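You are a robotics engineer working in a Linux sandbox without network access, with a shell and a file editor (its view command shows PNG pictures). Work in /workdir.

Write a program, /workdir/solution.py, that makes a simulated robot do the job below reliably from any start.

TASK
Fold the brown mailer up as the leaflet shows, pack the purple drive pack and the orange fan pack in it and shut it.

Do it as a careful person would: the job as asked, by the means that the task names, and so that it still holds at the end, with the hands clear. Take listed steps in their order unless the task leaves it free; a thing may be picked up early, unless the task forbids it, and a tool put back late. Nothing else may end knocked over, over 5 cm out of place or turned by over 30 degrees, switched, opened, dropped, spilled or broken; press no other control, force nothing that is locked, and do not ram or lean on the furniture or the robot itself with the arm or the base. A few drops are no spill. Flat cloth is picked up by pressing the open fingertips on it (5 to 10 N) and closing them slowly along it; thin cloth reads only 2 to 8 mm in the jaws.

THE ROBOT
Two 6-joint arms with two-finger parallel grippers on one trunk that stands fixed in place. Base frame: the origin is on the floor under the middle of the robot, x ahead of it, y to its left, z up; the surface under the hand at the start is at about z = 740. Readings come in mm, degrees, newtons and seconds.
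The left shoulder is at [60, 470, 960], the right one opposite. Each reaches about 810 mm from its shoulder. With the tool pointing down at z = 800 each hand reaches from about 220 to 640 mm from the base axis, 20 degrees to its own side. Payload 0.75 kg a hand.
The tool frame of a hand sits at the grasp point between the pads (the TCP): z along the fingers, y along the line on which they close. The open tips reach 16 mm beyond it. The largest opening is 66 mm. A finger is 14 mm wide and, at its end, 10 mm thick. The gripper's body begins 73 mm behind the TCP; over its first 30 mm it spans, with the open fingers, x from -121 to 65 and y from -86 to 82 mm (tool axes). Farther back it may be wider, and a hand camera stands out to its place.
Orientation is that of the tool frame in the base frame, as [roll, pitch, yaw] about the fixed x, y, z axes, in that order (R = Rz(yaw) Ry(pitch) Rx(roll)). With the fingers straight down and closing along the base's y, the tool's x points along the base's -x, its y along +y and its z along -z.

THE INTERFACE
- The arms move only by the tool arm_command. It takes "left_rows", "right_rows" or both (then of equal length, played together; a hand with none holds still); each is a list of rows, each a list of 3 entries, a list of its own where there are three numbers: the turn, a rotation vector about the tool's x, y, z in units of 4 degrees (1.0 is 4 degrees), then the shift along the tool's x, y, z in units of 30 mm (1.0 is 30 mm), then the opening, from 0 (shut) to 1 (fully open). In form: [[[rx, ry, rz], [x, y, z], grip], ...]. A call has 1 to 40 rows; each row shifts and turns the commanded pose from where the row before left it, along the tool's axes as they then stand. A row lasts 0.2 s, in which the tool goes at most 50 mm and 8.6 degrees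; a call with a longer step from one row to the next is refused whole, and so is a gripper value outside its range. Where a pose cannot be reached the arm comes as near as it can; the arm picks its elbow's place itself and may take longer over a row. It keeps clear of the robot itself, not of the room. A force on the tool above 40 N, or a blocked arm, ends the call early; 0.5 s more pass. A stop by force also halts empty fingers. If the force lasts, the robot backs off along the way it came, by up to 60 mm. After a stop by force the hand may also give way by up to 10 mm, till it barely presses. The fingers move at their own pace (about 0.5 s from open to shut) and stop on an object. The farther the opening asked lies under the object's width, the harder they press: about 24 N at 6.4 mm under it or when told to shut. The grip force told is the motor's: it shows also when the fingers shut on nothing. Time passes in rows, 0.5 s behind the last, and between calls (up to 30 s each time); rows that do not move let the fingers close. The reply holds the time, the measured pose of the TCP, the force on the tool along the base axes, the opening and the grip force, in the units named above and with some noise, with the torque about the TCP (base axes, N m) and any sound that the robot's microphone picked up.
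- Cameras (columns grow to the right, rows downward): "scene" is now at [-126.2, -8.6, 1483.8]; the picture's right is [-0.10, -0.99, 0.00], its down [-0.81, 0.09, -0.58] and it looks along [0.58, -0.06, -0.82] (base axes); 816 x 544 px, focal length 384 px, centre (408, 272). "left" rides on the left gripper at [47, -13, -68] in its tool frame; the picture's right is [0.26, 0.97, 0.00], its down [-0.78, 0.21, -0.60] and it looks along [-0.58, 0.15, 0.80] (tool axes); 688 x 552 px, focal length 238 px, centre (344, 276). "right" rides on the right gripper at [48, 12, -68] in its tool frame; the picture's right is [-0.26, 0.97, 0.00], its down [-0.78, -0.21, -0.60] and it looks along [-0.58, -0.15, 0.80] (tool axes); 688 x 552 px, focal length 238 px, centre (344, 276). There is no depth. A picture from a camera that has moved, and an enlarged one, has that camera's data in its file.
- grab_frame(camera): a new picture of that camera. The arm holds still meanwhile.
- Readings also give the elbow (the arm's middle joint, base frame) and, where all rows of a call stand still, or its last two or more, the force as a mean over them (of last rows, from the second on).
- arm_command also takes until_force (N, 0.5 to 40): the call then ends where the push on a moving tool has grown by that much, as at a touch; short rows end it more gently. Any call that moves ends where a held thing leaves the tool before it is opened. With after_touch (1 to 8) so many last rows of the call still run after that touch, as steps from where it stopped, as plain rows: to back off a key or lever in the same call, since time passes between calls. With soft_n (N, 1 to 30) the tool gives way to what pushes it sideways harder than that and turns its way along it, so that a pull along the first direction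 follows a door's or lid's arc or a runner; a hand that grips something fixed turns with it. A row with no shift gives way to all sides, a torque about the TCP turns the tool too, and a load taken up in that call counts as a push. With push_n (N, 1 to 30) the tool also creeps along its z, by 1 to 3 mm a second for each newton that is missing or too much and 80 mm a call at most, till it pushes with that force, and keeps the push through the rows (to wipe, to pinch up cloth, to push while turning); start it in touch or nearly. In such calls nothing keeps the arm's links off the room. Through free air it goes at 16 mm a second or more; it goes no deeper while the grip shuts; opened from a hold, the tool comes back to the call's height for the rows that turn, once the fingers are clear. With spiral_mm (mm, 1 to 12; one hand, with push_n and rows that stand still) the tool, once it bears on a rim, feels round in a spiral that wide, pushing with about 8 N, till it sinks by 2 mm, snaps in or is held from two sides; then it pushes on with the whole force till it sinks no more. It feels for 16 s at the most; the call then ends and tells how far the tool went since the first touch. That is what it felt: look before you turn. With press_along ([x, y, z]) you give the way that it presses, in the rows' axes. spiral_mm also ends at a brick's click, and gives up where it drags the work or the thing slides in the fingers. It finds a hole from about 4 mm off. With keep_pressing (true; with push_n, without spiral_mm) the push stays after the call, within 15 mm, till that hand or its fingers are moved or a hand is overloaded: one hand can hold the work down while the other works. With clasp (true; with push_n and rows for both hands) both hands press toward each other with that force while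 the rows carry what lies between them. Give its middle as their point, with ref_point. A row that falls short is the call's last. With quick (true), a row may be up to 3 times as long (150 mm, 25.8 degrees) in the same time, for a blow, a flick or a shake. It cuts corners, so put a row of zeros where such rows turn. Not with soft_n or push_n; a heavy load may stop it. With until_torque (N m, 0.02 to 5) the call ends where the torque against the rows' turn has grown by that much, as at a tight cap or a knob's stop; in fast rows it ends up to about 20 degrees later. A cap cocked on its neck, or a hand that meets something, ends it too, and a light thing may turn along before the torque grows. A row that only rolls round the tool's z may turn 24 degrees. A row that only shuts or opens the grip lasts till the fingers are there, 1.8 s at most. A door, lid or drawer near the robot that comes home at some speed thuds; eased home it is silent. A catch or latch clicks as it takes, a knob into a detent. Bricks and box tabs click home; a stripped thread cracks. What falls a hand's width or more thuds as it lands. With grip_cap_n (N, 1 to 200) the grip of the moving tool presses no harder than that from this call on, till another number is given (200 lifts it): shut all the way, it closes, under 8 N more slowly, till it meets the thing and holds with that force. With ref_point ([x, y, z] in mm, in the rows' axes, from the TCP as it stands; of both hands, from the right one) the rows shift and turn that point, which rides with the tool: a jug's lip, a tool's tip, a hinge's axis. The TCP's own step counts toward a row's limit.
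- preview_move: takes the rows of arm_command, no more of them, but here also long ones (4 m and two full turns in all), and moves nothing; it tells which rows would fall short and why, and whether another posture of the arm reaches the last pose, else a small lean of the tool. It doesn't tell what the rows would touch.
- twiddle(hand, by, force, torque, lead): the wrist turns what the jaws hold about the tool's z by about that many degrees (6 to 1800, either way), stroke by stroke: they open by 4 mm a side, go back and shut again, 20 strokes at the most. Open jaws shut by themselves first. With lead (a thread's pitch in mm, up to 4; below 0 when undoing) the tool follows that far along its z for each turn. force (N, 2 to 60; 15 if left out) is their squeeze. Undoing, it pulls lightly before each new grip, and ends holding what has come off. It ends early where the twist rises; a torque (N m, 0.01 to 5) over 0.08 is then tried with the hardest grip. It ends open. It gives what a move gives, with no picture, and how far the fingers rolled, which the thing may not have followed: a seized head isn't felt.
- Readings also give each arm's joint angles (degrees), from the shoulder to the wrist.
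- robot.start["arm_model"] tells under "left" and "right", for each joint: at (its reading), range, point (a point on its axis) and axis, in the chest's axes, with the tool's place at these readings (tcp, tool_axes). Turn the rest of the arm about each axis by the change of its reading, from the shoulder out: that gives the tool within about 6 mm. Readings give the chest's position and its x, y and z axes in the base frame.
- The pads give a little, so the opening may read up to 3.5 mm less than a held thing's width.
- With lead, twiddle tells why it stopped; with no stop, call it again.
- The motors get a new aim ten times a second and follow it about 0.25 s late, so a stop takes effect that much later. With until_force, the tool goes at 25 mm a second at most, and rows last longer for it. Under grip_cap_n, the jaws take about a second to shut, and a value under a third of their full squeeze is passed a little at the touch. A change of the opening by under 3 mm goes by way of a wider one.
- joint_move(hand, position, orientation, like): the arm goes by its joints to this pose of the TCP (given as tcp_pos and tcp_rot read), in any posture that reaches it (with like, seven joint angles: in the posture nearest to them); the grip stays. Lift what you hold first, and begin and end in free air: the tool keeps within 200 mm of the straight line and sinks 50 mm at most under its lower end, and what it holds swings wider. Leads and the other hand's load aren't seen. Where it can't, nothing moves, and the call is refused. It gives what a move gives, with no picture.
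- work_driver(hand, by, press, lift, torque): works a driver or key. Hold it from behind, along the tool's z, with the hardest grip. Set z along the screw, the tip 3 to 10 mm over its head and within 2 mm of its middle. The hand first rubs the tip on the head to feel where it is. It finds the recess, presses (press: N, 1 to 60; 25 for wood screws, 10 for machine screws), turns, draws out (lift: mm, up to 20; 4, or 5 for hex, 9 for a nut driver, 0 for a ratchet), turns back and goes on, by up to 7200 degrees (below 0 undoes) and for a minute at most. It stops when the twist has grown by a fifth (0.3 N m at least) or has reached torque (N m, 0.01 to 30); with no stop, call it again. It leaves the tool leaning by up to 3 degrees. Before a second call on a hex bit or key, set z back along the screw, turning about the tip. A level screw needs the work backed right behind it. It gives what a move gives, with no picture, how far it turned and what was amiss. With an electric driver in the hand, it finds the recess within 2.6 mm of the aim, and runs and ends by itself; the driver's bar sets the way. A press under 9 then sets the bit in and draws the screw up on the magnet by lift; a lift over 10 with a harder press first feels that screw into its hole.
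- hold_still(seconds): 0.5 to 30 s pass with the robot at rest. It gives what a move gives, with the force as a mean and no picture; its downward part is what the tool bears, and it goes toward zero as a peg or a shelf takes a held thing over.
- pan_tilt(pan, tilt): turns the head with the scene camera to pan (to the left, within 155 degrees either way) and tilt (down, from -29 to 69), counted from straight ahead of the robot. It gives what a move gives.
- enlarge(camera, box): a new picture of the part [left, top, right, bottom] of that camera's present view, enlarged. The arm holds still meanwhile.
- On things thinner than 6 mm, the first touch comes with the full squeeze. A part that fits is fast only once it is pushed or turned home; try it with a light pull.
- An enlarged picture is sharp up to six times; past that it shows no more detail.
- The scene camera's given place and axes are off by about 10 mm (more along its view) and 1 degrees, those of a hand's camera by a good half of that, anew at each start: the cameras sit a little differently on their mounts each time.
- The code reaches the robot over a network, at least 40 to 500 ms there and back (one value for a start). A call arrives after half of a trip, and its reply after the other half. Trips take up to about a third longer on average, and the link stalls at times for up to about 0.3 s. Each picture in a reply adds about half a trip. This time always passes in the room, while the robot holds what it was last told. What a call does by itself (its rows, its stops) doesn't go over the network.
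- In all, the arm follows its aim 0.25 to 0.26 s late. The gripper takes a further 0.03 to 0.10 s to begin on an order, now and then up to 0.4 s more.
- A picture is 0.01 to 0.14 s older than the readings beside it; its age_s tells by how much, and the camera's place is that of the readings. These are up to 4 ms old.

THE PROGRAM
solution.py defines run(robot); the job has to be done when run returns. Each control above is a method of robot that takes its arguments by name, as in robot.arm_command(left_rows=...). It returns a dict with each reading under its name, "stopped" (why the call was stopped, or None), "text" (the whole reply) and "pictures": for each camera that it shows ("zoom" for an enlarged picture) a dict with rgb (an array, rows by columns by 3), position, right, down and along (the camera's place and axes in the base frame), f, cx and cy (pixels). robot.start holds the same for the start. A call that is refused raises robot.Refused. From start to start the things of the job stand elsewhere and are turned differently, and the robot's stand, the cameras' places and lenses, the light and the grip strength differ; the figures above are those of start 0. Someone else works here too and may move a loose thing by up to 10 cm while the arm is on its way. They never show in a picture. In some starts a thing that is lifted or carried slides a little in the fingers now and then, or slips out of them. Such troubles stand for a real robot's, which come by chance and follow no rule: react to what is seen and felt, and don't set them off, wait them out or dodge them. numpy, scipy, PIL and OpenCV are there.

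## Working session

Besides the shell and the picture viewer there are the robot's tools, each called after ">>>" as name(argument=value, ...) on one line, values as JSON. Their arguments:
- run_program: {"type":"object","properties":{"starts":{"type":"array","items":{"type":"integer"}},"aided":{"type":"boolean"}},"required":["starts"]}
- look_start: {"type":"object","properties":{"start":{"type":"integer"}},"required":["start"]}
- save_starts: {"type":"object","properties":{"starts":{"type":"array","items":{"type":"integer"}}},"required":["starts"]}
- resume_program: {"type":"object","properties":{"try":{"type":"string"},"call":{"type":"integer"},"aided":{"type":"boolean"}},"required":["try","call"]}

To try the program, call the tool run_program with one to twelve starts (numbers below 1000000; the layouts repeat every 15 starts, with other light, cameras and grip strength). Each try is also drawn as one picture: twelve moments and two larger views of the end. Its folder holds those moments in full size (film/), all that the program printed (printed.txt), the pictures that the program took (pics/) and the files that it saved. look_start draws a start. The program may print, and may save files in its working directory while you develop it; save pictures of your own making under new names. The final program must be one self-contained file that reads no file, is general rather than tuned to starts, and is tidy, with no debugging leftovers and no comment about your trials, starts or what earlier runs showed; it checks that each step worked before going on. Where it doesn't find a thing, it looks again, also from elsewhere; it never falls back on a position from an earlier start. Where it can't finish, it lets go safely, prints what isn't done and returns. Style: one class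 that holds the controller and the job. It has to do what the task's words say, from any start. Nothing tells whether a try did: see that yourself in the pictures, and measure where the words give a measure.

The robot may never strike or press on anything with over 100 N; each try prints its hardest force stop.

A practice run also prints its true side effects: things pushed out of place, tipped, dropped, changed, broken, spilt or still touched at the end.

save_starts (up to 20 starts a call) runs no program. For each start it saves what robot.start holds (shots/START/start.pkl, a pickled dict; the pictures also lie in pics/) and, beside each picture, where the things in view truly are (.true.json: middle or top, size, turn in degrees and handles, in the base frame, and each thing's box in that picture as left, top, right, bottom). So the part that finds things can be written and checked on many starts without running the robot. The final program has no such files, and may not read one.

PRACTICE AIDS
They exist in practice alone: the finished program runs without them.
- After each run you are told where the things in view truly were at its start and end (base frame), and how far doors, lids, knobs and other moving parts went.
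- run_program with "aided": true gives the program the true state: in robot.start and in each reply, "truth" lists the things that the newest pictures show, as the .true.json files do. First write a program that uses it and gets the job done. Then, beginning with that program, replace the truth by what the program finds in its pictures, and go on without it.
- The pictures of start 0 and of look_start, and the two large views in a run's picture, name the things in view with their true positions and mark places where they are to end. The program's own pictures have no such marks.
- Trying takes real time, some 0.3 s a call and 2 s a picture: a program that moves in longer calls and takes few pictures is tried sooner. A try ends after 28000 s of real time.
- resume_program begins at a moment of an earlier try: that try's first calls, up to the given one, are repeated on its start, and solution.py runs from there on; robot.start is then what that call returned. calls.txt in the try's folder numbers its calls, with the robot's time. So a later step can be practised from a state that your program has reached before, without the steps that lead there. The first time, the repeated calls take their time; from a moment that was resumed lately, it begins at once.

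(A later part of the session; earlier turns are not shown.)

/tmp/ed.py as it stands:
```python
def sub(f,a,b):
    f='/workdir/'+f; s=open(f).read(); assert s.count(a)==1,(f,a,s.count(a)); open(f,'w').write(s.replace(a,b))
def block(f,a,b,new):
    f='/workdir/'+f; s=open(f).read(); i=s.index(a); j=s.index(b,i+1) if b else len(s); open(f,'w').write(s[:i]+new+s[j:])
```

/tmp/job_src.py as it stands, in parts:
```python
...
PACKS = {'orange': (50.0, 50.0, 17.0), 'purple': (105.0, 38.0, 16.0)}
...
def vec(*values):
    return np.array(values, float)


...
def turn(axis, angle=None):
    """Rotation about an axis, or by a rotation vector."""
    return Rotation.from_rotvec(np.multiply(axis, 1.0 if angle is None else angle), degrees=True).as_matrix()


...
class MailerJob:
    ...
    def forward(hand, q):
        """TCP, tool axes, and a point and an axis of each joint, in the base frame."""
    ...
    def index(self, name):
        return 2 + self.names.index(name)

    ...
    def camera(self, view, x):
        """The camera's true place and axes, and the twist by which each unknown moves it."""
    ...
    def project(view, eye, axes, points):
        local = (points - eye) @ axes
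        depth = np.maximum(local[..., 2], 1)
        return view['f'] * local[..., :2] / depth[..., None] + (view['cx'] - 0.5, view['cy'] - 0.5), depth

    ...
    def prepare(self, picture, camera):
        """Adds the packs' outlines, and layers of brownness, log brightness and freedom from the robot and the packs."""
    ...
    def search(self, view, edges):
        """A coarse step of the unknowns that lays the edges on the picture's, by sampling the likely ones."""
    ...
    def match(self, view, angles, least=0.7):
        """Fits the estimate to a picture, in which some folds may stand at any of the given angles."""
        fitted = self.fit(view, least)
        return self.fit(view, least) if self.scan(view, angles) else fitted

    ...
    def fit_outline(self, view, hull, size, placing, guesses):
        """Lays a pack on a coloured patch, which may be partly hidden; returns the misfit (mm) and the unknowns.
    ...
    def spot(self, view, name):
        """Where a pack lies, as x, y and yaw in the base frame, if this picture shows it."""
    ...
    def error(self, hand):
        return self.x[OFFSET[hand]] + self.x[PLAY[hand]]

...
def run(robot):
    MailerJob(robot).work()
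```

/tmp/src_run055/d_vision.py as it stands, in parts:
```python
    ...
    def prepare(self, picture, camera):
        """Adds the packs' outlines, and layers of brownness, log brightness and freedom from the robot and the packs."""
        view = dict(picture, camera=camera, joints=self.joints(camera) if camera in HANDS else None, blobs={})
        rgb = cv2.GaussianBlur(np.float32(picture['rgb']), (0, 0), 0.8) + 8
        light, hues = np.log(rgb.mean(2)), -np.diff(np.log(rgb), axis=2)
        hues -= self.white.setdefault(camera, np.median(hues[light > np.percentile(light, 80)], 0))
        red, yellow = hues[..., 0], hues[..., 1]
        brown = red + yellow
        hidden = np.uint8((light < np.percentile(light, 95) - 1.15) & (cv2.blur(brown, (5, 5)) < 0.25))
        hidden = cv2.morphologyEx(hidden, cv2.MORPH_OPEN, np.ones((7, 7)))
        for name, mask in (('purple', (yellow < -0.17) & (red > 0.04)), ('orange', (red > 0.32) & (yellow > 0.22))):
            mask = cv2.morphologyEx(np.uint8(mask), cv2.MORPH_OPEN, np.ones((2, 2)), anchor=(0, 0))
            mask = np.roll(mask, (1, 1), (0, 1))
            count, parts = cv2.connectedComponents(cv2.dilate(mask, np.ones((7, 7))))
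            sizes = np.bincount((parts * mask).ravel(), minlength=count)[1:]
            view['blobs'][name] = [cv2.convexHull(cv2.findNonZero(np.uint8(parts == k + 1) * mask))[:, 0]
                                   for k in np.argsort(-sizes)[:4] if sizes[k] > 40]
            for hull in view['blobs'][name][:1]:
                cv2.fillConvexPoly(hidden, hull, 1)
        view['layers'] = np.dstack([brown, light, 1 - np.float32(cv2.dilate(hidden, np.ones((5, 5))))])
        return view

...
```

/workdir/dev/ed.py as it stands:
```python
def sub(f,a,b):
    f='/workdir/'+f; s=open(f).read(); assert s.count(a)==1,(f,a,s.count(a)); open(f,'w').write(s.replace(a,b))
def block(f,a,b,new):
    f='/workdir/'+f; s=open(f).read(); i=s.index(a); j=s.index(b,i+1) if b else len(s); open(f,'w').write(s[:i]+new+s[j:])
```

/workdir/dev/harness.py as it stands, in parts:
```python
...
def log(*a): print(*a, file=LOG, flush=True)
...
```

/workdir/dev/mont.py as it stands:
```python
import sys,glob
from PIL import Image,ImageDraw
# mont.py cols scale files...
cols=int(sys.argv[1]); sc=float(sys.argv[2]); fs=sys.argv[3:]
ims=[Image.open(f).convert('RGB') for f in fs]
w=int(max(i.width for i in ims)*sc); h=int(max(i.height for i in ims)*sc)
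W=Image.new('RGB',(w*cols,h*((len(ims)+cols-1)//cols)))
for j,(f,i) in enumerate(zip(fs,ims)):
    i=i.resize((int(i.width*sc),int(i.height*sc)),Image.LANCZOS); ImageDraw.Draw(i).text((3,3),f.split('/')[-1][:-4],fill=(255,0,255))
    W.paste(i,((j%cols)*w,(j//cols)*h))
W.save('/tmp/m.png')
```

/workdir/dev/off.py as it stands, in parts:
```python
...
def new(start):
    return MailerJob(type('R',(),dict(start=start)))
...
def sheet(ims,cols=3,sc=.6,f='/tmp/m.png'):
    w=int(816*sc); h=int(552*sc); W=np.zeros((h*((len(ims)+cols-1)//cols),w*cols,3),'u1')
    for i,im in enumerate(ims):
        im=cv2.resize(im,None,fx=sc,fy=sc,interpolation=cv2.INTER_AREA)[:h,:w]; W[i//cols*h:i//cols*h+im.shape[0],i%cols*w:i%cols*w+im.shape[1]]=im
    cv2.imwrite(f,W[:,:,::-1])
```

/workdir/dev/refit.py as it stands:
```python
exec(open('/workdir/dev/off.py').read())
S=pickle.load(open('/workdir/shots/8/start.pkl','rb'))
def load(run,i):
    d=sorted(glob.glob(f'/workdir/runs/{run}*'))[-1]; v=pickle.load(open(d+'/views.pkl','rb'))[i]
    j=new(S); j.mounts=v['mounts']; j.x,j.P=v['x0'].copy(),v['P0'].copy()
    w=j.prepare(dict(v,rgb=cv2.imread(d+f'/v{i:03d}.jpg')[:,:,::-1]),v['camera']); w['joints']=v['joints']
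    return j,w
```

```bash
cd /workdir; awk '/== fold_wing_left/,/== end/' runs/055_start10/log.txt | sed 's/| EST.*//' | cut -c1-150 | head -42; sed -n 135,209p src/e_find.py
```

```text
== fold_wing_left call 399 t=1140
   !! moved 400 purple drive pack [422.0, 33.0, 750.0] [424.0, 32.0, 754.0]
   !! moved 400 orange fan pack [421.0, -49.0, 751.0] [424.0, -49.0, 754.0]
#400 l[ 73  68 106] e[-0.3  1.2 -3.9] F[ 2 -1  7] w1.4 | base[-1 -6  5] 0 tilt5 lid=-19
   !! moved 401 purple drive pack [424.0, 32.0, 754.0] [425.0, 32.0, 750.0]
#401 l[ 73  68 106] e[-2.7  1.3 -7.1] F[-1  0  1] w40.0 | base[ 0 -6  1] 0
#402 l[ 73 165 106] e[-0.6  0.2 -5.7] F[ 1  0 -2] w40.0 | 
#408 v85 right 0.88/122 pose[420.3   9.7  -2.9] d[0.4 0.6 0.5] | base[ 0 -7  1] -0 
#409 r[  0 -97  59] e[1.  0.5 1. ] F[0 0 0] w59.4 | 
#410 r[  0 -97  56] e[ 0.3 -0.3  1.3] F[ 0 -1 17] w59.5 | 
#414 v86 left 0.70/118 NOFIT pose[420.3   9.7  -2.9] d[0. 0. 0.] | base[ 0 -7  1] -0 
#415 v87 scene 0.91/303 pose[421.9   8.7  -3.2] d[ 1.7 -1.  -0.2] | base[-2 -6  1] 0 
#415 v88 left 0.73/128 pose[422.2   8.4  -3.3] d[ 0.3 -0.4 -0.1] | base[-2 -5  1] 0 
#416 l[ 94 124 100] e[-0.   0.  -1.7] F[ 0  0 -1] w0.1 H[0 0 1][ 1 -1 15] | base[-3 -5  1] 0
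#417 l[ 58  42 113] e[ 1.7  0.1 -3.3] F[ 3 -1  0] w22.2 | base[-3 -5  1] 0 lid=-24 Lw=156
#419 l[ 44  42 118] e[-1.4  0.4 -4.8] F[-1  2  0] w66.0 | base[-3 -5  1] 0 Lw=93
#420 l[ 44 125 118] e[-0.8  0.1 -3.2] F[-2  0  0] w66.0 | base[-3 -5  1] 0
#424 v89 scene 0.90/306 pose[421.6   9.4  -3. ] d[-0.6  1.   0.3] | base[-2 -6  1] 0 
== lower_lid call 424 t=1222
#427 l[ 86  10 137] e[-0.7  0.6 -1.3] F[ 1  0 -1] w0.0 | base[-2 -5  1] 0 lid=-11
#428 l[-14  10  94] e[0.3 2.  0.8] F[0 0 1] w0.0 | base[-4 -4  1] 1 B=91 lid=64 Lt=92
#430 l[ 52  10 134] e[-1.   1.2 -0.6] F[ 0 -1  0] w0.0 | base[-5 -4  1] 1 lid=38
   scan lid 36 -> 42 tuck 68 -> 58
#434 v90 left 0.84/153 pose[420.4   9.   -2.8] d[-1.2 -0.4  0.2] | base[-4 -3  1] 1 
   watch lid 39/37.8 tuck 67/69.4 holder [ -2.4 -97.   55.9]
== tuck_in call 434 t=1267
#438 l[-25 -15 131] e[-1.7  0.9  0.1] F[-2  2 -2] w53.8 H[-3 0 -1][ 1 -2 13] | 
#439 l[-26 -15 121] e[-2.9  0.1  0.4] F[-3  3 -1] w49.8 | base[-4 -3  1] 1 lid=40 tuck=74
#440 l[-22 -15 115] e[-3.5 -1.2 -0.8] F[ 0 -2  0] w48.8 | base[-4 -3  1] 1 tuck=89
#441 l[-19 -15 108] e[-3.8 -0.9 -1. ] F[ 0 -2  0] w46.7 | base[-4 -3  1] 1 lid=43 tuck=103
#442 l[-17 -15 100] e[-3.9 -1.4 -0. ] F[-1  0  0] w38.3 | base[-4 -3  1] 1 lid=47 tuck=116
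#443 l[-21 -15  91] e[-3.9 -1.4  0.5] F[ 0 -1  1] w33.4 | base[-4 -3  1] 1 lid=55
#444 l[-24 -15  86] e[-2.5 -2.   2.3] F[-1 -1  1] w30.8 | base[-4 -3  1] 1 lid=60
#445 l[-28 -15  82] e[-3.3 -1.7  2.2] F[-1 -1  1] w33.1 | base[-4 -3  1] 1 lid=64 tuck=107
   !! stop 446 stopped in row 1 (left hand): the held thing left the tool; the commanded pose is now the measured one
#449 l[-30 -15  79] e[-1.6 -2.9  3.6] F[ 3 -3  1] w30.0 | base[ 0 -2  1] -1 lid=68 tuck=102
#449 l[-30 -15  79] e[-1.6 -2.9  3.6] F[ 3 -3  1] w30.0 | base[ 0 -2  1] -1
#450 l[-37 -15  78] e[-1.  -2.2  3.9] F[ 3 -2  2] w38.3 | base[ 0 -2  1] -1 lid=71
#451 l[-45 -15  72] e[-0.6 -2.9  3.2] F[ 2 -3  1] w49.1 | base[ 0 -1  1] -1 lid=78 tuck=99
#452 l[-49 -15  63] e[-0.6 -2.4  3.1] F[ 2 -3  2] w54.3 | base[ 0 -1  1] -1 lid=85 tuck=94
#453 l[-49 -15  53] e[-2.  -2.   3.2] F[ 0 -1  2] w54.3 | base[ 0 -1  1] -1 lid=91 tuck=88
#454 l[-49 -15  53] e[-1.7 -2.4  2.5] F[0 0 7] w54.4 | base[ 0 -1  1] -1
            return self.project(view, eye + axes @ error[:3], axes @ turn(error[3:]),
                                np.array([(8.7, -half, TIP), (8.7, half, TIP)]))[0]

        light = view['layers'][..., 1]
        dark = cv2.morphologyEx(np.uint8(light < np.percentile(light, 95) - 1.0), cv2.MORPH_OPEN, np.ones((2, 2)))
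        parts = cv2.connectedComponents(dark)[1]
        expected, seen = corners(self.x[own]), []
        for pixel, inward in zip(expected, (1, -1)):
            rows, columns = np.nonzero(np.isin(parts, [k for k in np.unique(parts[-1]) if k]))
            points = np.c_[columns, rows]
            points = points[(np.abs(points - pixel) < (65, 55)).all(1)]
            if len(points) < 50:
                return False
            lead = points @ (0.6 * inward, -1)
            seen.append(points[lead > lead.max() - 1].mean(0) + (0.3 * inward - 0.5, -0.8))
        H = np.zeros((4, len(self.x)))
        H[:, own] = np.transpose([(corners(self.x[own] + step) - expected).ravel() for step in np.eye(6)])
        miss, spread = (seen - expected).ravel(), H @ self.P @ H.T + np.eye(4)
        if miss @ np.linalg.solve(spread, miss) > 30:
            return False
        gain = self.P @ H.T @ np.linalg.inv(spread)
        self.x, self.P = self.x + gain @ miss, self.P - gain @ H @ self.P
        return True

    def fit_outline(self, view, hull, size, placing, guesses):
        """Lays a pack on a coloured patch, which may be partly hidden; returns the misfit (mm) and the unknowns.

        placing turns the unknowns into the pack's middle and axes in the base frame.
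        """
        eye, axes = self.camera(view, self.x)[:2]
        corners = (np.mgrid[0:2, 0:2, 0:2].reshape(3, -1).T - 0.5) * size
        ways = np.array([cos(np.arange(0, 360, 7.5)), sin(np.arange(0, 360, 7.5))])
        extent = (hull @ ways).max(0) + 0.5

        def misses(unknowns):
            middle, R = placing(unknowns)
            pixels, depth = self.project(view, eye, axes, middle + corners @ R.T)
            miss = (extent - (pixels @ ways).max(0)) * depth.mean() / view['f']
            return np.where(miss > 0, miss, -1.5 * np.log1p(np.abs(miss) / 1.5))

        best = min((least_squares(misses, guess, max_nfev=25) for guess in guesses), key=lambda result: result.cost)
        return np.sqrt(np.mean(best.fun ** 2)), best.x

    def spot(self, view, name):
        """Where a pack lies, as x, y and yaw in the base frame, if this picture shows it."""
        size, (eye, axes) = PACKS[name], self.camera(view, self.x)[:2]
        found = [(1.8 + 0.8 * np.linalg.norm(eye - self.frame()[0]) / view['f'], None)]
        for hull in view['blobs'][name]:
            rays = np.c_[(hull - (view['cx'] - 0.5, view['cy'] - 0.5)) / view['f'], np.ones(len(hull))] @ axes.T
            if rays[:, 2].max() < -0.1:
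                middle, sides, yaw = cv2.minAreaRect(np.float32(eye + rays * (TABLE + 12 - eye[2]) / rays[:, 2:])[:, :2].copy())
                if 0.4 < sides[0] * sides[1] / (size[0] * size[1]) < 2.5 and 170 < middle[0] < 780 and abs(middle[1]) < 560:
                    found.append(self.fit_outline(view, hull, size, lambda k: (vec(*k[:2], TABLE + 1 + size[2] / 2), turn(Z, k[2])),
                                                  [(*middle, yaw + k) for k in (0, 45, 90)]))
        return min(found, key=lambda option: option[0])[1]

    def find_pack(self, name):
        """Looks for a pack with the head camera, and then from above with the hands' cameras."""
        self.whole_scene = self.picture('scene')
        rough = self.spot(self.whole_scene, name)
        for near in (rough, self.packs.get(name), self.x):
            place = None if near is None else self.spot(self.picture('scene', vec(*near[:2], TABLE), 130), name)
            if place is not None:
                return place
        if rough is not None:
            return rough
        origin, axes = self.frame()
        for hand, s in SIDE.items():
            for x, y, azimuth, tilt in ((400, 260, -90, 0), (500, 200, -30, 30), (340, 60, -60, 0)):
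                self.travel(hand, (vec(x, s * y, TABLE + 230) - origin) @ axes, axes.T @ down(s * azimuth, tilt), over=230)
                place = self.spot(self.picture(hand), name)
                if place is not None:
                    break
            self.park(hand, 230)
            if place is not None:
```

```bash
cd /workdir; python3 - <<'E'
import glob,re,numpy as np
for f in sorted(glob.glob('runs/05*/log.txt')):
    L=open(f).read().split('\n'); step=''
    for l in L:
        if l.startswith('=='): step=l.split()[1]
        m=re.search(r'moved (\d+) (.*?) \[(.*?)\] \[(.*?)\]',l)
        if m:
            a,b=(np.array(eval(m[k])) for k in (3,4))
            if a[2]<749.5 and b[2]<749.5 or not m[2].startswith(('purple','orange')): print(f[5:-8],step,m[2],a,b,round(np.linalg.norm(a-b)))
        if 'thud' in l: print(f,step,l)
E
grep -h "see_hold" runs/05*/log.txt | cut -c1-100 | tr -s ' ' | head -30
```

```text
051_start4 pack_purple purple drive pack [467. 291. 748.] [478. 226. 748.] 66
055_start1 fold_side_left purple drive pack [476. 219. 748.] [508. 153. 748.] 73
055_start12 pack_orange orange fan pack [ 387. -316.  748.] [ 387. -320.  749.] 4
#537 see_hold [ 0. 9.5 -0. ] -> [ 0.2 12.4 -0.6] true [-0.8 -1. 10.9] tilt8
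#559 see_hold [ 0. 10. -0.] -> [ 0.1 9.7 -0.8] true [2.4 2.1 9.9] tilt8
#439 see_hold [ 0. 9.5 -0. ] -> [ 0.5 11.2 2.4] true [-0.7 9.4 10.4] tilt8
#461 see_hold [ 0. 10. -0.] -> [-0.9 10. 0.2] true [ 0.2 -9.5 7.2] tilt8
#396 see_hold [ 0. 9.5 -0. ] -> [ 0. 9.5 -0. ] true [-3.3 1.8 11.6] tilt8
#314 see_hold [ 0. 9.5 -0. ] -> [ 4. -4.9 -5.7] true [ 0.4 -4.6 11.2] tilt8
#336 see_hold [ 0. 10. -0.] -> [ 0. 10. -0.] true [ 2.8 1.8 10.6] tilt8
#336 see_hold [ 0. 9.5 -0. ] -> [ 3.3 -5.8 -8.4] true [-1.4 0.9 9.5] tilt9
#358 see_hold [ 0. 10. -0.] -> [-1. 8. 5.5] true [ 1.4 -1.1 11.4] tilt9
#390 see_hold [ 0. 9.5 -0. ] -> [ 1.6 8.3 -5. ] true [-1.1 -1.9 10.3] tilt8
#412 see_hold [ 0. 11.4 -12. ] -> [-1.1 13. 12.5] true [-2.7 -0.1 9.3] tilt25
#423 see_hold [-1.1 13. 12.5] -> [-1.5 12.2 12.5] true [ 0.4 -0.4 10.3] tilt8
#442 see_hold [ 0. 16.1 0.5] -> [ 0.3 17.7 -0.9] true [-1.4 -1.9 15.2] tilt1
#371 see_hold [ 0. 9.5 -0. ] -> [-0.3 11. 2.7] true [-4.1 3. 10.3] tilt8
#407 see_hold [ 0. 10. -0.] -> [ 2.2 9.7 -0.1] true [ 8. -4.1 8.7] tilt7
#322 see_hold [ 0. 9.5 -0. ] -> [ 9.8 3. -12.8] true [-0.8 -2.6 11.2] tilt8
#446 see_hold [ 0. 10. -0.] -> [ 1. 11.4 -0.3] true [ 2.7 -3.1 7.7] tilt8
#349 see_hold [ 0. 10. -0.] -> [ 2.5 10.9 -1. ] true [ 7.2 -2.6 8.4] tilt7
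#401 see_hold [ 0. 10. -0.] -> [-0.7 12.6 -0. ] true [ 1.5 -1.7 10.7] tilt8
#441 see_hold [ 0. 10. -0.] -> [ 0.8 17.1 0.1] true [ 3.1 2. 15.5] tilt8
#437 see_hold [ 0. 10. -0.] -> [-0.6 10.6 0.2] true [ 4.4 -1.7 8.3] tilt8
#415 see_hold [ 0. 10. -0.] -> [-1.4 6.3 4.1] true [ 0.2 -1.6 9.3] tilt8
#356 see_hold [ 0. 10. -0.] -> [-0.8 10.9 0.1] true [-6. -2. 8.7] tilt7
#417 see_hold [ 0. 10. -0.] -> [-0.1 11.4 -0.2] true [-2.1 -1.8 9.3] tilt8
#368 see_hold [ 0. 10. -0.] -> [ 0.5 11.3 0.2] true [-0.5 -1.7 8.2] tilt8
#356 see_hold [ 0. 11.4 -12. ] -> [-1.1 16.1 12.5] true [-3.1 1.8 13.1] tilt26
#369 see_hold [ 0. 10. -0.] -> [ 0.3 10.4 -0.1] true [1.8 2.9 9.6] tilt8
#400 see_hold [ 0. 10. -0.] -> [-3.1 -2.7 11.9] true [-1.4 -3.4 8.2] tilt8
#419 see_hold [ 0. 16. 0.1] -> [-0.1 14. 1.7] true [ 1.9 1.5 14.9] tilt2
#362 see_hold [ 0. 10. -0.] -> [-0.1 10.3 -0.1] true [0.1 3. 9.4] tilt8
```

```bash
cd /workdir; grep "see_hold" runs/05[45]*/log.txt | sed 's/runs.//; s/.log.txt//' | tr -s ' ' | cut -c1-110; grep -l "\-12. \] ->" runs/05*/log.txt
```

```text
054_start0:#446 see_hold [ 0. 10. -0.] -> [ 1. 11.4 -0.3] true [ 2.7 -3.1 7.7] tilt8
054_start2:#349 see_hold [ 0. 10. -0.] -> [ 2.5 10.9 -1. ] true [ 7.2 -2.6 8.4] tilt7
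054_start4:#401 see_hold [ 0. 10. -0.] -> [-0.7 12.6 -0. ] true [ 1.5 -1.7 10.7] tilt8
054_start5:#441 see_hold [ 0. 10. -0.] -> [ 0.8 17.1 0.1] true [ 3.1 2. 15.5] tilt8
055_start0:#437 see_hold [ 0. 10. -0.] -> [-0.6 10.6 0.2] true [ 4.4 -1.7 8.3] tilt8
055_start1:#415 see_hold [ 0. 10. -0.] -> [-1.4 6.3 4.1] true [ 0.2 -1.6 9.3] tilt8
055_start10:#356 see_hold [ 0. 10. -0.] -> [-0.8 10.9 0.1] true [-6. -2. 8.7] tilt7
055_start12:#417 see_hold [ 0. 10. -0.] -> [-0.1 11.4 -0.2] true [-2.1 -1.8 9.3] tilt8
055_start17:#368 see_hold [ 0. 10. -0.] -> [ 0.5 11.3 0.2] true [-0.5 -1.7 8.2] tilt8
055_start18:#356 see_hold [ 0. 11.4 -12. ] -> [-1.1 16.1 12.5] true [-3.1 1.8 13.1] tilt26
055_start26:#369 see_hold [ 0. 10. -0.] -> [ 0.3 10.4 -0.1] true [1.8 2.9 9.6] tilt8
055_start29:#400 see_hold [ 0. 10. -0.] -> [-3.1 -2.7 11.9] true [-1.4 -3.4 8.2] tilt8
055_start29:#419 see_hold [ 0. 16. 0.1] -> [-0.1 14. 1.7] true [ 1.9 1.5 14.9] tilt2
055_start5:#362 see_hold [ 0. 10. -0.] -> [-0.1 10.3 -0.1] true [0.1 3. 9.4] tilt8
055_start7:#457 see_hold [ 0. 10. -0.] -> [-1.2 12.6 0.5] true [ 0.9 2.5 10.9] tilt9
055_start8:#391 see_hold [ 0. 10. -0.] -> [-0.7 9. 2.7] true [-1.7 -0.8 9.5] tilt8
055_start9:#380 see_hold [ 0. 10. -0.] -> [-2.6 13.1 -0.5] true [-1. 2.5 9.8] tilt8
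runs/051_start3/log.txt
runs/055_start18/log.txt
```

```bash
cd /workdir; awk '/== pack_purple/,/== crease/' runs/055_start29/log.txt | sed 's/| EST.*//' | cut -c1-140 | sed -n 7,30p; grep -B1 see_hold runs/055_start29/log.txt | head -1 | cut -c1-20; python3 - <<'E'
import json,glob
import subprocess
def near(st,n):
    fs=sorted(glob.glob(f'/workdir/runs/055_start{st}/pics/*_left.png'),key=lambda f:int(f.split('/')[-1].split('_')[0]))
    return fs
import pickle,cv2,numpy as np
out=[]
for st in (29,1,7):
    L=open(f'/workdir/runs/055_start{st}/log.txt').read().split('\n'); k=[i for i,l in enumerate(L) if 'see_hold' in l][0]
    l=[l for l in L[:k] if ' v' in l and ' left ' in l][-1]; out.append(f'/workdir/runs/055_start{st}/v{int(l.split()[1][1:]):03d}.jpg')
subprocess.run(['python3','/workdir/dev/mont.py','3','0.75']+out)
E
```

```text
#395 l[148 321  93] e[ 0.3  0.1 -0. ] F[ 2 -2 -1] w36.2 | 
#399 v87 left 0.84/133 pose[359.6 -56.4   3.7] d[-0.1 -0.6  0.1] | base[-3  1  1] 0 
#400 see_hold [ 0. 10. -0.] -> [-3.1 -2.7 11.9] true [-1.4 -3.4  8.2] tilt8
#401 l[ 8 28 18] e[-1.4  1.1 -1.3] F[-2  4 -1] w36.2 | base[-2  0  1] 0
#402 l[ 8 28 10] e[ 0.3 -1.2  3.9] F[ 2 -2  2] w36.2 | base[0 1 1] -1
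#403 l[ 8 28 10] e[-1.1  0.6  1.8] F[ 0 -1  1] w44.4 | 
#404 l[ -6  48 107] e[-2.1  2.8 -4. ] F[ 0  0 -1] w44.4 | base[-1  2  1] -1
#407 v88 scene 0.86/333 pose[360.3 -53.7   2.2] d[ 0.7  2.6 -1.5] | base[-2  0  1] 1 
#408 v89 spot scene purple [367.1 -30.   93.2] err [ 6.1 -1. ] 0.2 box[ 1.7 24.7] z10.0 tilt0
#409 v90 spot scene purple [364.4 -29.9  93.1] err [ 3.4 -0.9] 0.1 box[ 1.7 24.7] z10.0 tilt0
#412 v91 spot right purple [364.1 -28.6  93. ] err [3.1 0.4] -0.0 box[ 1.7 24.7] z10.0 tilt0
#413 r[ 5 25  9] e[1.8 0.4 1.9] F[-1 -2  0] w46.0 | base[-2  0  2] 1 tilt1
#414 r[ 5 25  9] e[1.  0.2 1.9] F[-2 -1  0] w37.6 | base[0 1 1] -0
#415 r[-8 25 98] e[ 1.   0.2 -0.9] F[ 0  0 -1] w37.6 | base[-1 -2  1] 1
#418 v92 right 0.79/65 pose[359.7 -54.7   2.4] d[-0.6 -1.   0.2] | base[-1 -1  1] 1 
#419 see_hold [ 0.  16.   0.1] -> [-0.1 14.   1.7] true [ 1.9  1.5 14.9] tilt2
#420 r[ 5 29 19] e[ 1.1 -0.   0.8] F[2 3 0] w37.6 | 
#421 r[ 5 29 11] e[ 0.5 -0.1 -0.6] F[0 1 0] w37.8 | 
#422 r[ 5 29 11] e[ 0.9 -0.5 -0.6] F[0 1 0] w43.7 | base[ 0 -1  1] 1
#423 r[ -9  26 110] e[ 0.4 -0.3 -0. ] F[ 1  0 -1] w43.7 | 
#426 v93 scene 0.86/333 pose[362.  -55.6   2.2] d[ 2.3 -0.9 -0.2] | base[-2  0  1] 1 
#427 v94 spot scene purple [367.4 -27.9  93.2] err [5.4 0.1] 1.2 box[ 1.1 27.6] z10.0 tilt0
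#428 v95 spot scene purple [365.1 -28.1  92.3] err [ 3.1 -0.1] 0.3 box[ 1.1 27.6] z10.0 tilt0
== crease_tuck_left call 428 t=1335
#399 v87 left 0.84/1
```

View /tmp/m.png

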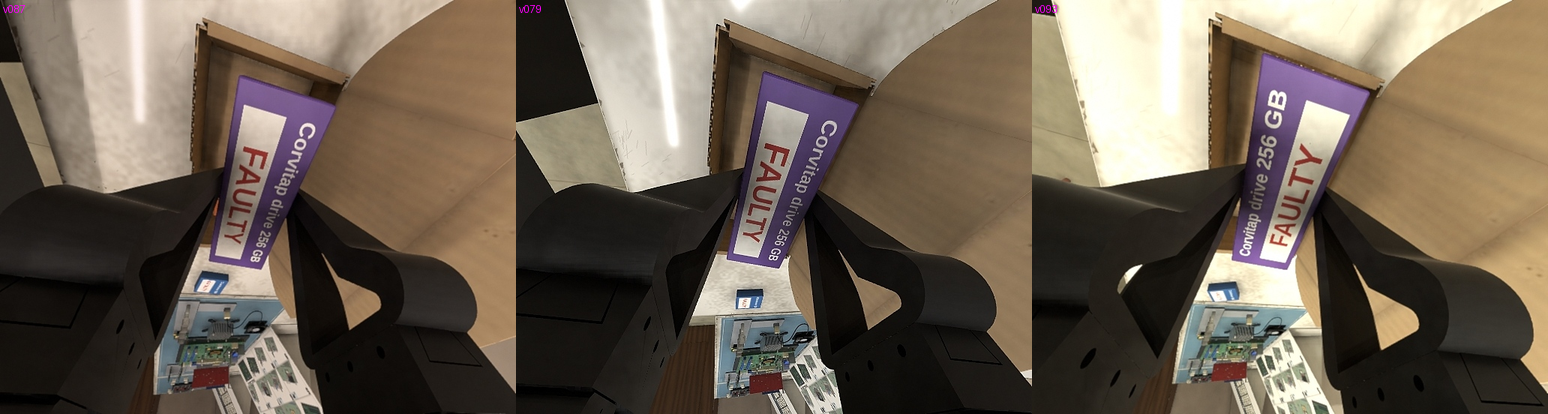

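```bash
cd /workdir; cat > /tmp/sh.py <<'E'
exec(open('/workdir/dev/refit.py').read())
ims=[]
for st in (29,1,7,0,5,8,9,10,12,17,18,26):
    d=f'/workdir/runs/055_start{st}'; VS=pickle.load(open(d+'/views.pkl','rb'))
    L=open(d+'/log.txt').read().split('\n'); k=[i for i,l in enumerate(L) if 'see_hold' in l][0]
    i=int([l for l in L[:k] if ' v' in l and ' left ' in l][-1].split()[1][1:])
    v=VS[i]; j=new(S); j.mounts=v['mounts']; j.x=v['x'].copy(); j.white=v['white']
    w=j.prepare(dict(v,rgb=cv2.imread(d+f'/v{i:03d}.jpg')[:,:,::-1]),v['camera']); w['joints']=v['joints']
    p,R=j.forward('left',w['joints']+j.error('left'))[:2]; hull=w['blobs']['purple'][0]
    m,k1=j.fit_outline(w,hull,PACKS['purple'],lambda k:(p+R@vec(k[0],0,k[1]),R@turn(V,k[2])),[vec(0,10,0)])
    m2,k2=j.fit_outline(w,hull,PACKS['purple'],lambda k:(p+R@vec(k[0],0,10),R@turn(V,k[1])),[vec(0,0)])
    print(st,round(m,2),k1,round(m2,2),k2,L[k][L[k].index('true'):])
    if len(ims)<3:
        im=np.ascontiguousarray(w['rgb']).copy(); cv2.polylines(im,[hull],True,(0,255,0),1)
        eye,ax=j.camera(w,j.x)[:2]; c=(np.mgrid[0:2,0:2,0:2].reshape(3,-1).T-.5)*PACKS['purple']
        for kk,col in ((k1,(255,0,0)),(vec(0,10,0),(255,255,0))):
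            for q in j.project(w,eye,ax,p+R@vec(kk[0],0,kk[1])+c@(R@turn(V,kk[2])).T)[0]: cv2.circle(im,tuple(np.rint(q).astype(int)),2,col,-1)
        ims.append(im[40:420,200:560])
cv2.imwrite('/tmp/m.png',cv2.resize(np.hstack(ims)[:,:,::-1],None,fx=1.3,fy=1.3))
E
python3 /tmp/sh.py
```

```text
29 0.91 [-2.5  9.2  1.6] 0.92 [-2.5  0.9] true [-1.4 -3.4  8.2] tilt8
1 1.78 [-1.3  6.7  1.8] 1.85 [-1.1 -0.5] true [ 0.2 -1.6  9.3] tilt8
7 0.63 [-1.2 12.5  0.6] 0.91 [-1.5  3.2] true [ 0.9  2.5 10.9] tilt9
0 1.44 [-0.7  9.1  0.4] 1.46 [-0.6  0. ] true [ 4.4 -1.7  8.3] tilt8
5 0.58 [-0.  10.1 -0.2] 0.58 [-0.  -0.2] true [0.1 3.  9.4] tilt8
8 1.47 [-0.4 10.2  2.2] 1.48 [-0.4  2.3] true [-1.7 -0.8  9.5] tilt8
9 0.53 [-2.6 13.1 -0.5] 0.98 [-2.8  2.2] true [-1.   2.5  9.8] tilt8
10 0.52 [-0.8 11.   0.2] 0.62 [-1.   0.7] true [-6.  -2.   8.7] tilt7
12 0.76 [-0.1 11.4 -0.3] 0.91 [-0.5  0.3] true [-2.1 -1.8  9.3] tilt8
17 1.01 [ 0.4 10.7  0.6] 1.03 [0.4 1.1] true [-0.5 -1.7  8.2] tilt8
18 0.52 [-1.1 15.8 12.7] 1.14 [-1.1 17.8] true [-3.1  1.8 13.1] tilt26
26 0.95 [ 0.3 10.2 -0. ] 0.95 [0.2 0. ] true [1.8 2.9 9.6] tilt8
```

View /tmp/m.png

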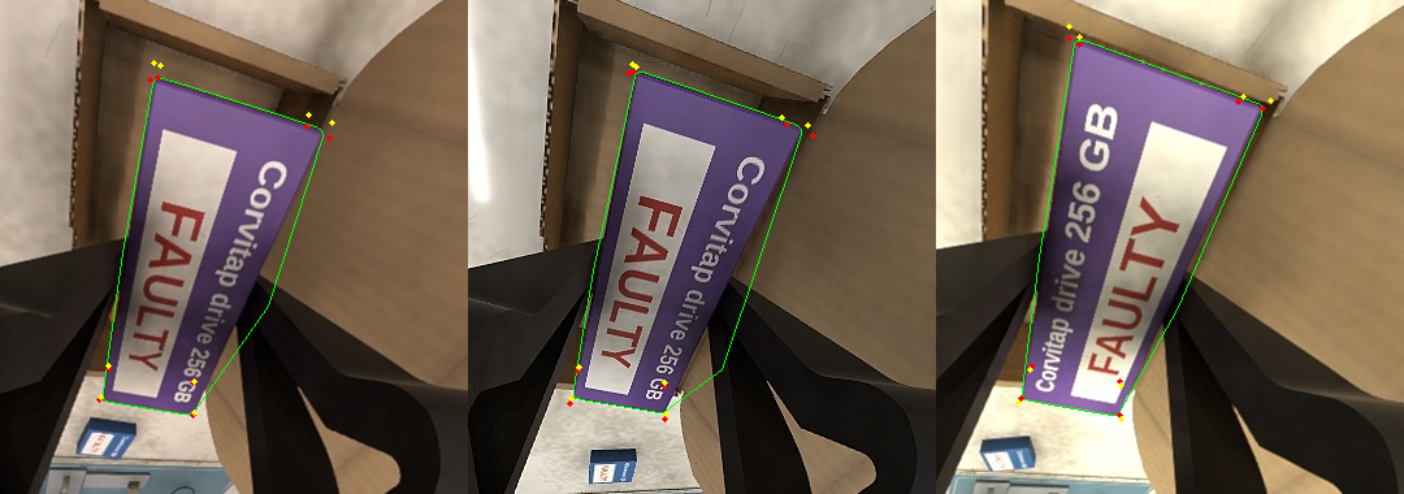

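```bash
cd /workdir; python3 - <<'E'
import sys; sys.path.insert(0,'dev')
from ed import *
sub('src/d_vision.py',"""        hidden = np.uint8((light < np.percentile(light, 95) - 1.15) & (cv2.blur(brown, (5, 5)) < 0.25))
""","""        shade = np.percentile(light, 95) - light
        hidden = np.uint8((shade > 1.15) & (cv2.blur(brown, (5, 5)) < 0.25))
""")
sub('src/d_vision.py',"np.uint8(mask), cv2.MORPH_OPEN, np.ones((2, 2)), anchor","np.uint8(mask & (shade < 1.9)), cv2.MORPH_OPEN, np.ones((2, 2)), anchor")
E
python3 /tmp/sh.py | cut -c1-30; cat > /tmp/sp.py <<'E'
exec(open('/workdir/dev/refit.py').read())
import re,multiprocessing as mp
def one(st):
    d=f'/workdir/runs/055_start{st}'; VS=pickle.load(open(d+'/views.pkl','rb')); o=[]
    for l in open(d+'/log.txt'):
        m=re.match(r'#\d+ v(\d+) spot (\w+) (\w+) (None|\[.*?\])',l)
        if not m: continue
        i=int(m[1]); v=VS[i]; j=new(S); j.mounts=v['mounts']; j.x=v['x'].copy(); j.white=v['white']
        w=j.prepare(dict(v,rgb=cv2.imread(d+f'/v{i:03d}.jpg')[:,:,::-1]),v['camera']); w['joints']=v['joints']
        r=j.spot(w,m[3]); old=None if m[4]=='None' else np.array(m[4][1:-1].split(),float)
        sh=np.percentile(w['layers'][...,1],95)-w['layers'][...,1]
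        if r is None or old is None or np.linalg.norm(r[:2]-old[:2])>1.5: o.append(f'{st} v{i} {m[2]} {m[3]} {old} -> {r} {l[l.find("err"):][:18] if old is not None else ""}')
    return '\n'.join(o)
with mp.Pool(2) as p:
    for r in p.imap(one,(29,1,7,0,5,8,9,10,12,17,18,26)):
        if r: print(r)
E
OMP_NUM_THREADS=1 python3 /tmp/sp.py
```

```text
29 0.46 [-2.4 11.1 -0.5] 0.55 
1 0.5 [-1.  11.3  0.1] 0.61 [-
7 0.62 [-1.3 12.5  0.6] 0.91 [
0 0.56 [-0.5 10.6  0.2] 0.59 [
5 0.53 [ 0.  10.3 -0.5] 0.54 [
8 1.39 [-0.2 10.5  1.8] 1.4 [-
9 0.44 [-2.6 13.2 -0.4] 0.94 [
10 0.44 [-0.8 11.   0.2] 0.57 
12 0.63 [-0.1 11.5 -0.2] 0.84 
17 0.62 [ 0.5 11.3  0.3] 0.74 
18 0.3 [-1.1 16.2 12.6] 1.16 [
26 0.57 [ 0.3 10.5  0.1] 0.61 
29 v74 scene orange [355.7 -90.8   3.2] -> [ 355.3 -119.2  177.7] err [ 6.7 -0.8] 2.
29 v78 scene orange [ 363.2 -102.6    2.4] -> [ 360.3 -129.2   87.8] err [ 9.2 -1.6] 1.
0 v83 scene orange [378.8  57.6 177.3] -> [377.   56.9  88.7] err [ 6.8 -4.4] -3
5 v12 scene orange [ 309.8 -236.8   66.1] -> None err [ 3.8 -0.8] 2.
5 v21 scene orange [ 310.  -236.5   66.1] -> None err [ 4.  -0.5] 2.
5 v65 scene orange [ 310.3 -234.9  153.2] -> None err [4.3 1.1] -0.8
8 v12 scene orange [ 279.8 -306.3  125.8] -> [ 270.1 -305.6  143.2] err [-13.2  24.7] 
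8 v23 scene orange [ 280.  -305.9  125.8] -> [ 270.3 -305.2  143.3] err [-13.   25.1] 
8 v66 scene orange [ 280.8 -304.   125.8] -> [ 272.2 -303.3  141.6] err [-12.2  27. ] 
8 v75 scene orange [ 382.1 -116.3  167.8] -> [ 377.5 -116.8   88.3] err [  3.1 -24.3] 
8 v79 scene orange [ 386.5 -130.3   84.6] -> [ 388.5 -131.2   85.9] err [  6.5 -27.3] 
9 v12 scene orange None -> None 
9 v13 scene orange None -> None 
9 v24 scene orange None -> None 
9 v65 scene orange None -> None 
9 v70 scene orange None -> None 
9 v71 scene orange None -> None 
9 v75 scene orange [376.8 -37.2  20.7] -> None err [-36.2 -12.2] 
10 v12 scene orange [ 378.9 -369.7   69.1] -> [ 369.9 -373.3  169.2] err [-20.1  16.3] 
10 v19 scene orange [ 379.  -369.3  159. ] -> [ 370.  -373.   169.2] err [-20.   16.7] 
10 v58 scene orange [ 379.2 -368.6  158.9] -> [ 376.6 -368.   159.1] err [-19.8  17.4] 
10 v67 scene orange [427.5 -44.8 181.9] -> [426.  -60.   80.7] err [6.5 4.2] -0.1
12 v14 scene purple [597.8 284.  135.2] -> [595.6 283.3 137.4] err [0.8 1. ] 4.2 
12 v66 scene orange [428.3  -3.3 183.3] -> [432.6  -4.1  93.1] err [41.3  1.7] 3.
12 v70 scene orange [436.8 -27.5  97.5] -> [435.6 -30.4   2.7] err [40.8  4.5] 7.
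17 v65 scene orange [402.    5.5   5.9] -> [404.    5.2 180.8] err [7.  0.5] 5.9 
17 v76 scene purple [411.1  85.6  82.2] -> [409.6  85.4  79.9] err [6.1 1.6] -1.8
18 v12 scene orange [ 352.9 -325.5   34.8] -> [ 335.8 -308.1   38.6] err [-1.1 -1.5] 1.
18 v58 scene orange [ 352.9 -325.8  124.4] -> [ 335.7 -308.2  128.5] err [-1.1 -1.8] 1.
18 v67 scene orange [418.1 -91.   90.1] -> [417.1 -92.6  87. ] err [ 4.1 -3. ] 2.
26 v12 scene orange [ 290.9 -311.    49.4] -> [ 277.7 -300.    49.8] err [-4.1 -2. ] 1.
26 v64 scene orange [ 291.  -308.2   49.1] -> [ 267.5 -305.9   12.2] err [-4.   0.8] 1.
26 v69 scene orange None -> None 
26 v70 scene orange None -> None 
26 v74 scene orange None -> None 
26 v78 scene orange [400.5 -74.4  88.7] -> [392.8 -82.7 201.1] err [32.5 -2.4] -2
```

```bash
cd /workdir; python3 - <<'E'
import sys; sys.path.insert(0,'dev')
from ed import *
sub('src/d_vision.py',"np.uint8(mask & (shade < 1.9)), cv2.MORPH_OPEN, np.ones((2, 2)), anchor","np.uint8(mask), cv2.MORPH_OPEN, np.ones((2, 2)), anchor")
sub('src/d_vision.py',"(yellow < -0.17) & (red > 0.04))","(yellow < -0.17) & (red > 0.04) & (shade < 1.9))")
E
grep -h "spot.*orange" runs/055_start{9,26,8}/log.txt | cut -c1-100 | tr -s ' '
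cat > /tmp/sp2.py <<'E'
exec(open('/workdir/dev/refit.py').read())
ims=[]
for st,i in ((9,13),(9,71),(26,70),(26,74),(8,13),(7,77)):
    d=f'/workdir/runs/055_start{st}'; v=pickle.load(open(d+'/views.pkl','rb'))[i]; j=new(S); j.mounts=v['mounts']; j.x=v['x'].copy(); j.white=v['white']
    w=j.prepare(dict(v,rgb=cv2.imread(d+f'/v{i:03d}.jpg')[:,:,::-1]),v['camera']); im=np.ascontiguousarray(w['rgb']).copy()
    for h in w['blobs']['orange']: cv2.polylines(im,[h],True,(0,255,0),2)
    cv2.putText(im,f'{st} v{i}',(5,30),0,1,(255,0,255),2); ims.append(im)
sheet(ims,3,.55)
E
python3 /tmp/sp2.py
```

```text
#34 v12 spot scene orange None 
#35 v13 spot scene orange None 
#37 v14 spot left orange [ 348.4 -251.3 25.5] err [-3.6 0.7] -9.5 box[ 97.1 -288.8] z8.0 tilt0
#63 v24 spot scene orange None 
#64 v25 spot scene orange [ 346.7 -251.9 34.3] err [-5.3 0.1] -0.7 box[ -23. -284.3] z8.0 tilt0
#320 v65 spot scene orange None 
#321 v66 spot scene orange [ 350.7 -252.2 34.9] err [-1.3 -0.2] -0.1 box[ -50.5 -275.2] z8.0 tilt0
#324 v67 spot right orange [ 350.9 -254.8 34.5] err [-1.1 -2.8] -0.5 box[ -50.5 -275.2] z8.0 tilt0
#339 v70 spot scene orange None 
#340 v71 spot scene orange None 
#341 v72 spot scene orange [401.8 1.3 2.5] err [-0.2 -1.7] 0.5 box[ 5.8 -23. ] z10.0 tilt0
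#351 v75 spot scene orange [376.8 -37.2 20.7] err [-36.2 -12.2] 17.7 box[ 8.9 -52. ] z10.0 tilt0
#352 v76 spot scene orange [412.9 -26.6 3.4] err [-0.1 -1.6] 0.4 box[ 8.9 -52. ] z10.0 tilt0
#34 v12 spot scene orange [ 290.9 -311. 49.4] err [-4.1 -2. ] 1.4 box[-153. -183.8] z8.0 tilt0
#35 v13 spot scene orange [ 287.5 -309.7 47.7] err [-7.5 -0.7] -0.3 box[-153. -183.8] z8.0 tilt0
#60 v23 spot scene orange [ 290.8 -310.5 49.4] err [-4.2 -1.5] 1.4 box[ -69.1 -292. ] z8.0 tilt0
#61 v24 spot scene orange [ 287.4 -309.2 137.7] err [-7.6 -0.2] -0.3 box[ -69.1 -292. ] z8.0 tilt0
#313 v64 spot scene orange [ 291. -308.2 49.1] err [-4. 0.8] 1.1 box[ -56.5 -303.8] z8.0 tilt0
#314 v65 spot scene orange [ 287.5 -306.9 137.6] err [-7.5 2.1] -0.4 box[ -56.5 -303.8] z8.0 tilt0
#317 v66 spot right orange [ 289.1 -308.9 137.3] err [-5.9 0.1] -0.7 box[ -56.5 -303.8] z8.0 tilt0
#332 v69 spot scene orange None 
#333 v70 spot scene orange None 
#334 v71 spot scene orange [360.8 -31.4 179.4] err [-2.2 -0.4] -0.6 box[ 8.4 -25.9] z10.0 tilt0
#344 v74 spot scene orange None 
#345 v75 spot scene orange [365.4 -63.8 90.2] err [ 0.4 -0.8] -0.8 box[ 6.4 -48.2] z10.0 tilt0
#355 v78 spot scene orange [400.5 -74.4 88.7] err [32.5 -2.4] -2.3 box[ 6.4 -52.7] z10.0 tilt0
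#356 v79 spot scene orange [368. -72.3 0.9] err [ 0. -0.3] -0.1 box[ 6.4 -52.7] z10.0 tilt0
#33 v12 spot scene orange [ 279.8 -306.3 125.8] err [-13.2 24.7] 1.8 box[ -31.3 -275.3] z8.0 tilt0
#34 v13 spot scene orange [ 297.7 -329.9 35.2] err [4.7 1.1] 1.2 box[ -31.3 -275.3] z8.0 tilt0
#59 v23 spot scene orange [ 280. -305.9 125.8] err [-13. 25.1] 1.8 box[ -51.6 -301.3] z8.0 tilt0
#60 v24 spot scene orange [ 297.9 -329.4 35.2] err [4.9 1.6] 1.2 box[ -51.6 -301.3] z8.0 tilt0
#336 v66 spot scene orange [ 280.8 -304. 125.8] err [-12.2 27. ] 1.8 box[ -55.5 -306.7] z8.0 tilt
#337 v67 spot scene orange [ 298.7 -327.5 35.2] err [5.7 3.5] 1.2 box[ -55.5 -306.7] z8.0 tilt0
#340 v68 spot right orange [ 299.4 -330.3 34.6] err [6.4 0.7] 0.6 box[ -55.5 -306.7] z8.0 tilt0
#355 v71 spot scene orange [382.5 -57.5 174.3] err [5.5 3.5] 0.3 box[ 2. -30.] z10.0 tilt0
#356 v72 spot scene orange [381. -57.7 174.3] err [4. 3.3] 0.3 box[ 2. -30.] z10.0 tilt0
#366 v75 spot scene orange [ 382.1 -116.3 167.8] err [ 3.1 -24.3] -8.2 box[ -1. -49.2] z10.0 tilt
#367 v76 spot scene orange [388.6 -89.2 86.8] err [9.6 2.8] 0.8 box[ -1. -49.2] z10.0 tilt0
#377 v79 spot scene orange [ 386.5 -130.3 84.6] err [ 6.5 -27.3] -1.4 box[ -1.7 -57.1] z10.0 tilt
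#378 v80 spot scene orange [ 390.3 -100.7 87.6] err [10.3 2.3] 1.6 box[ -1.7 -57.1] z10.0 tilt0
```

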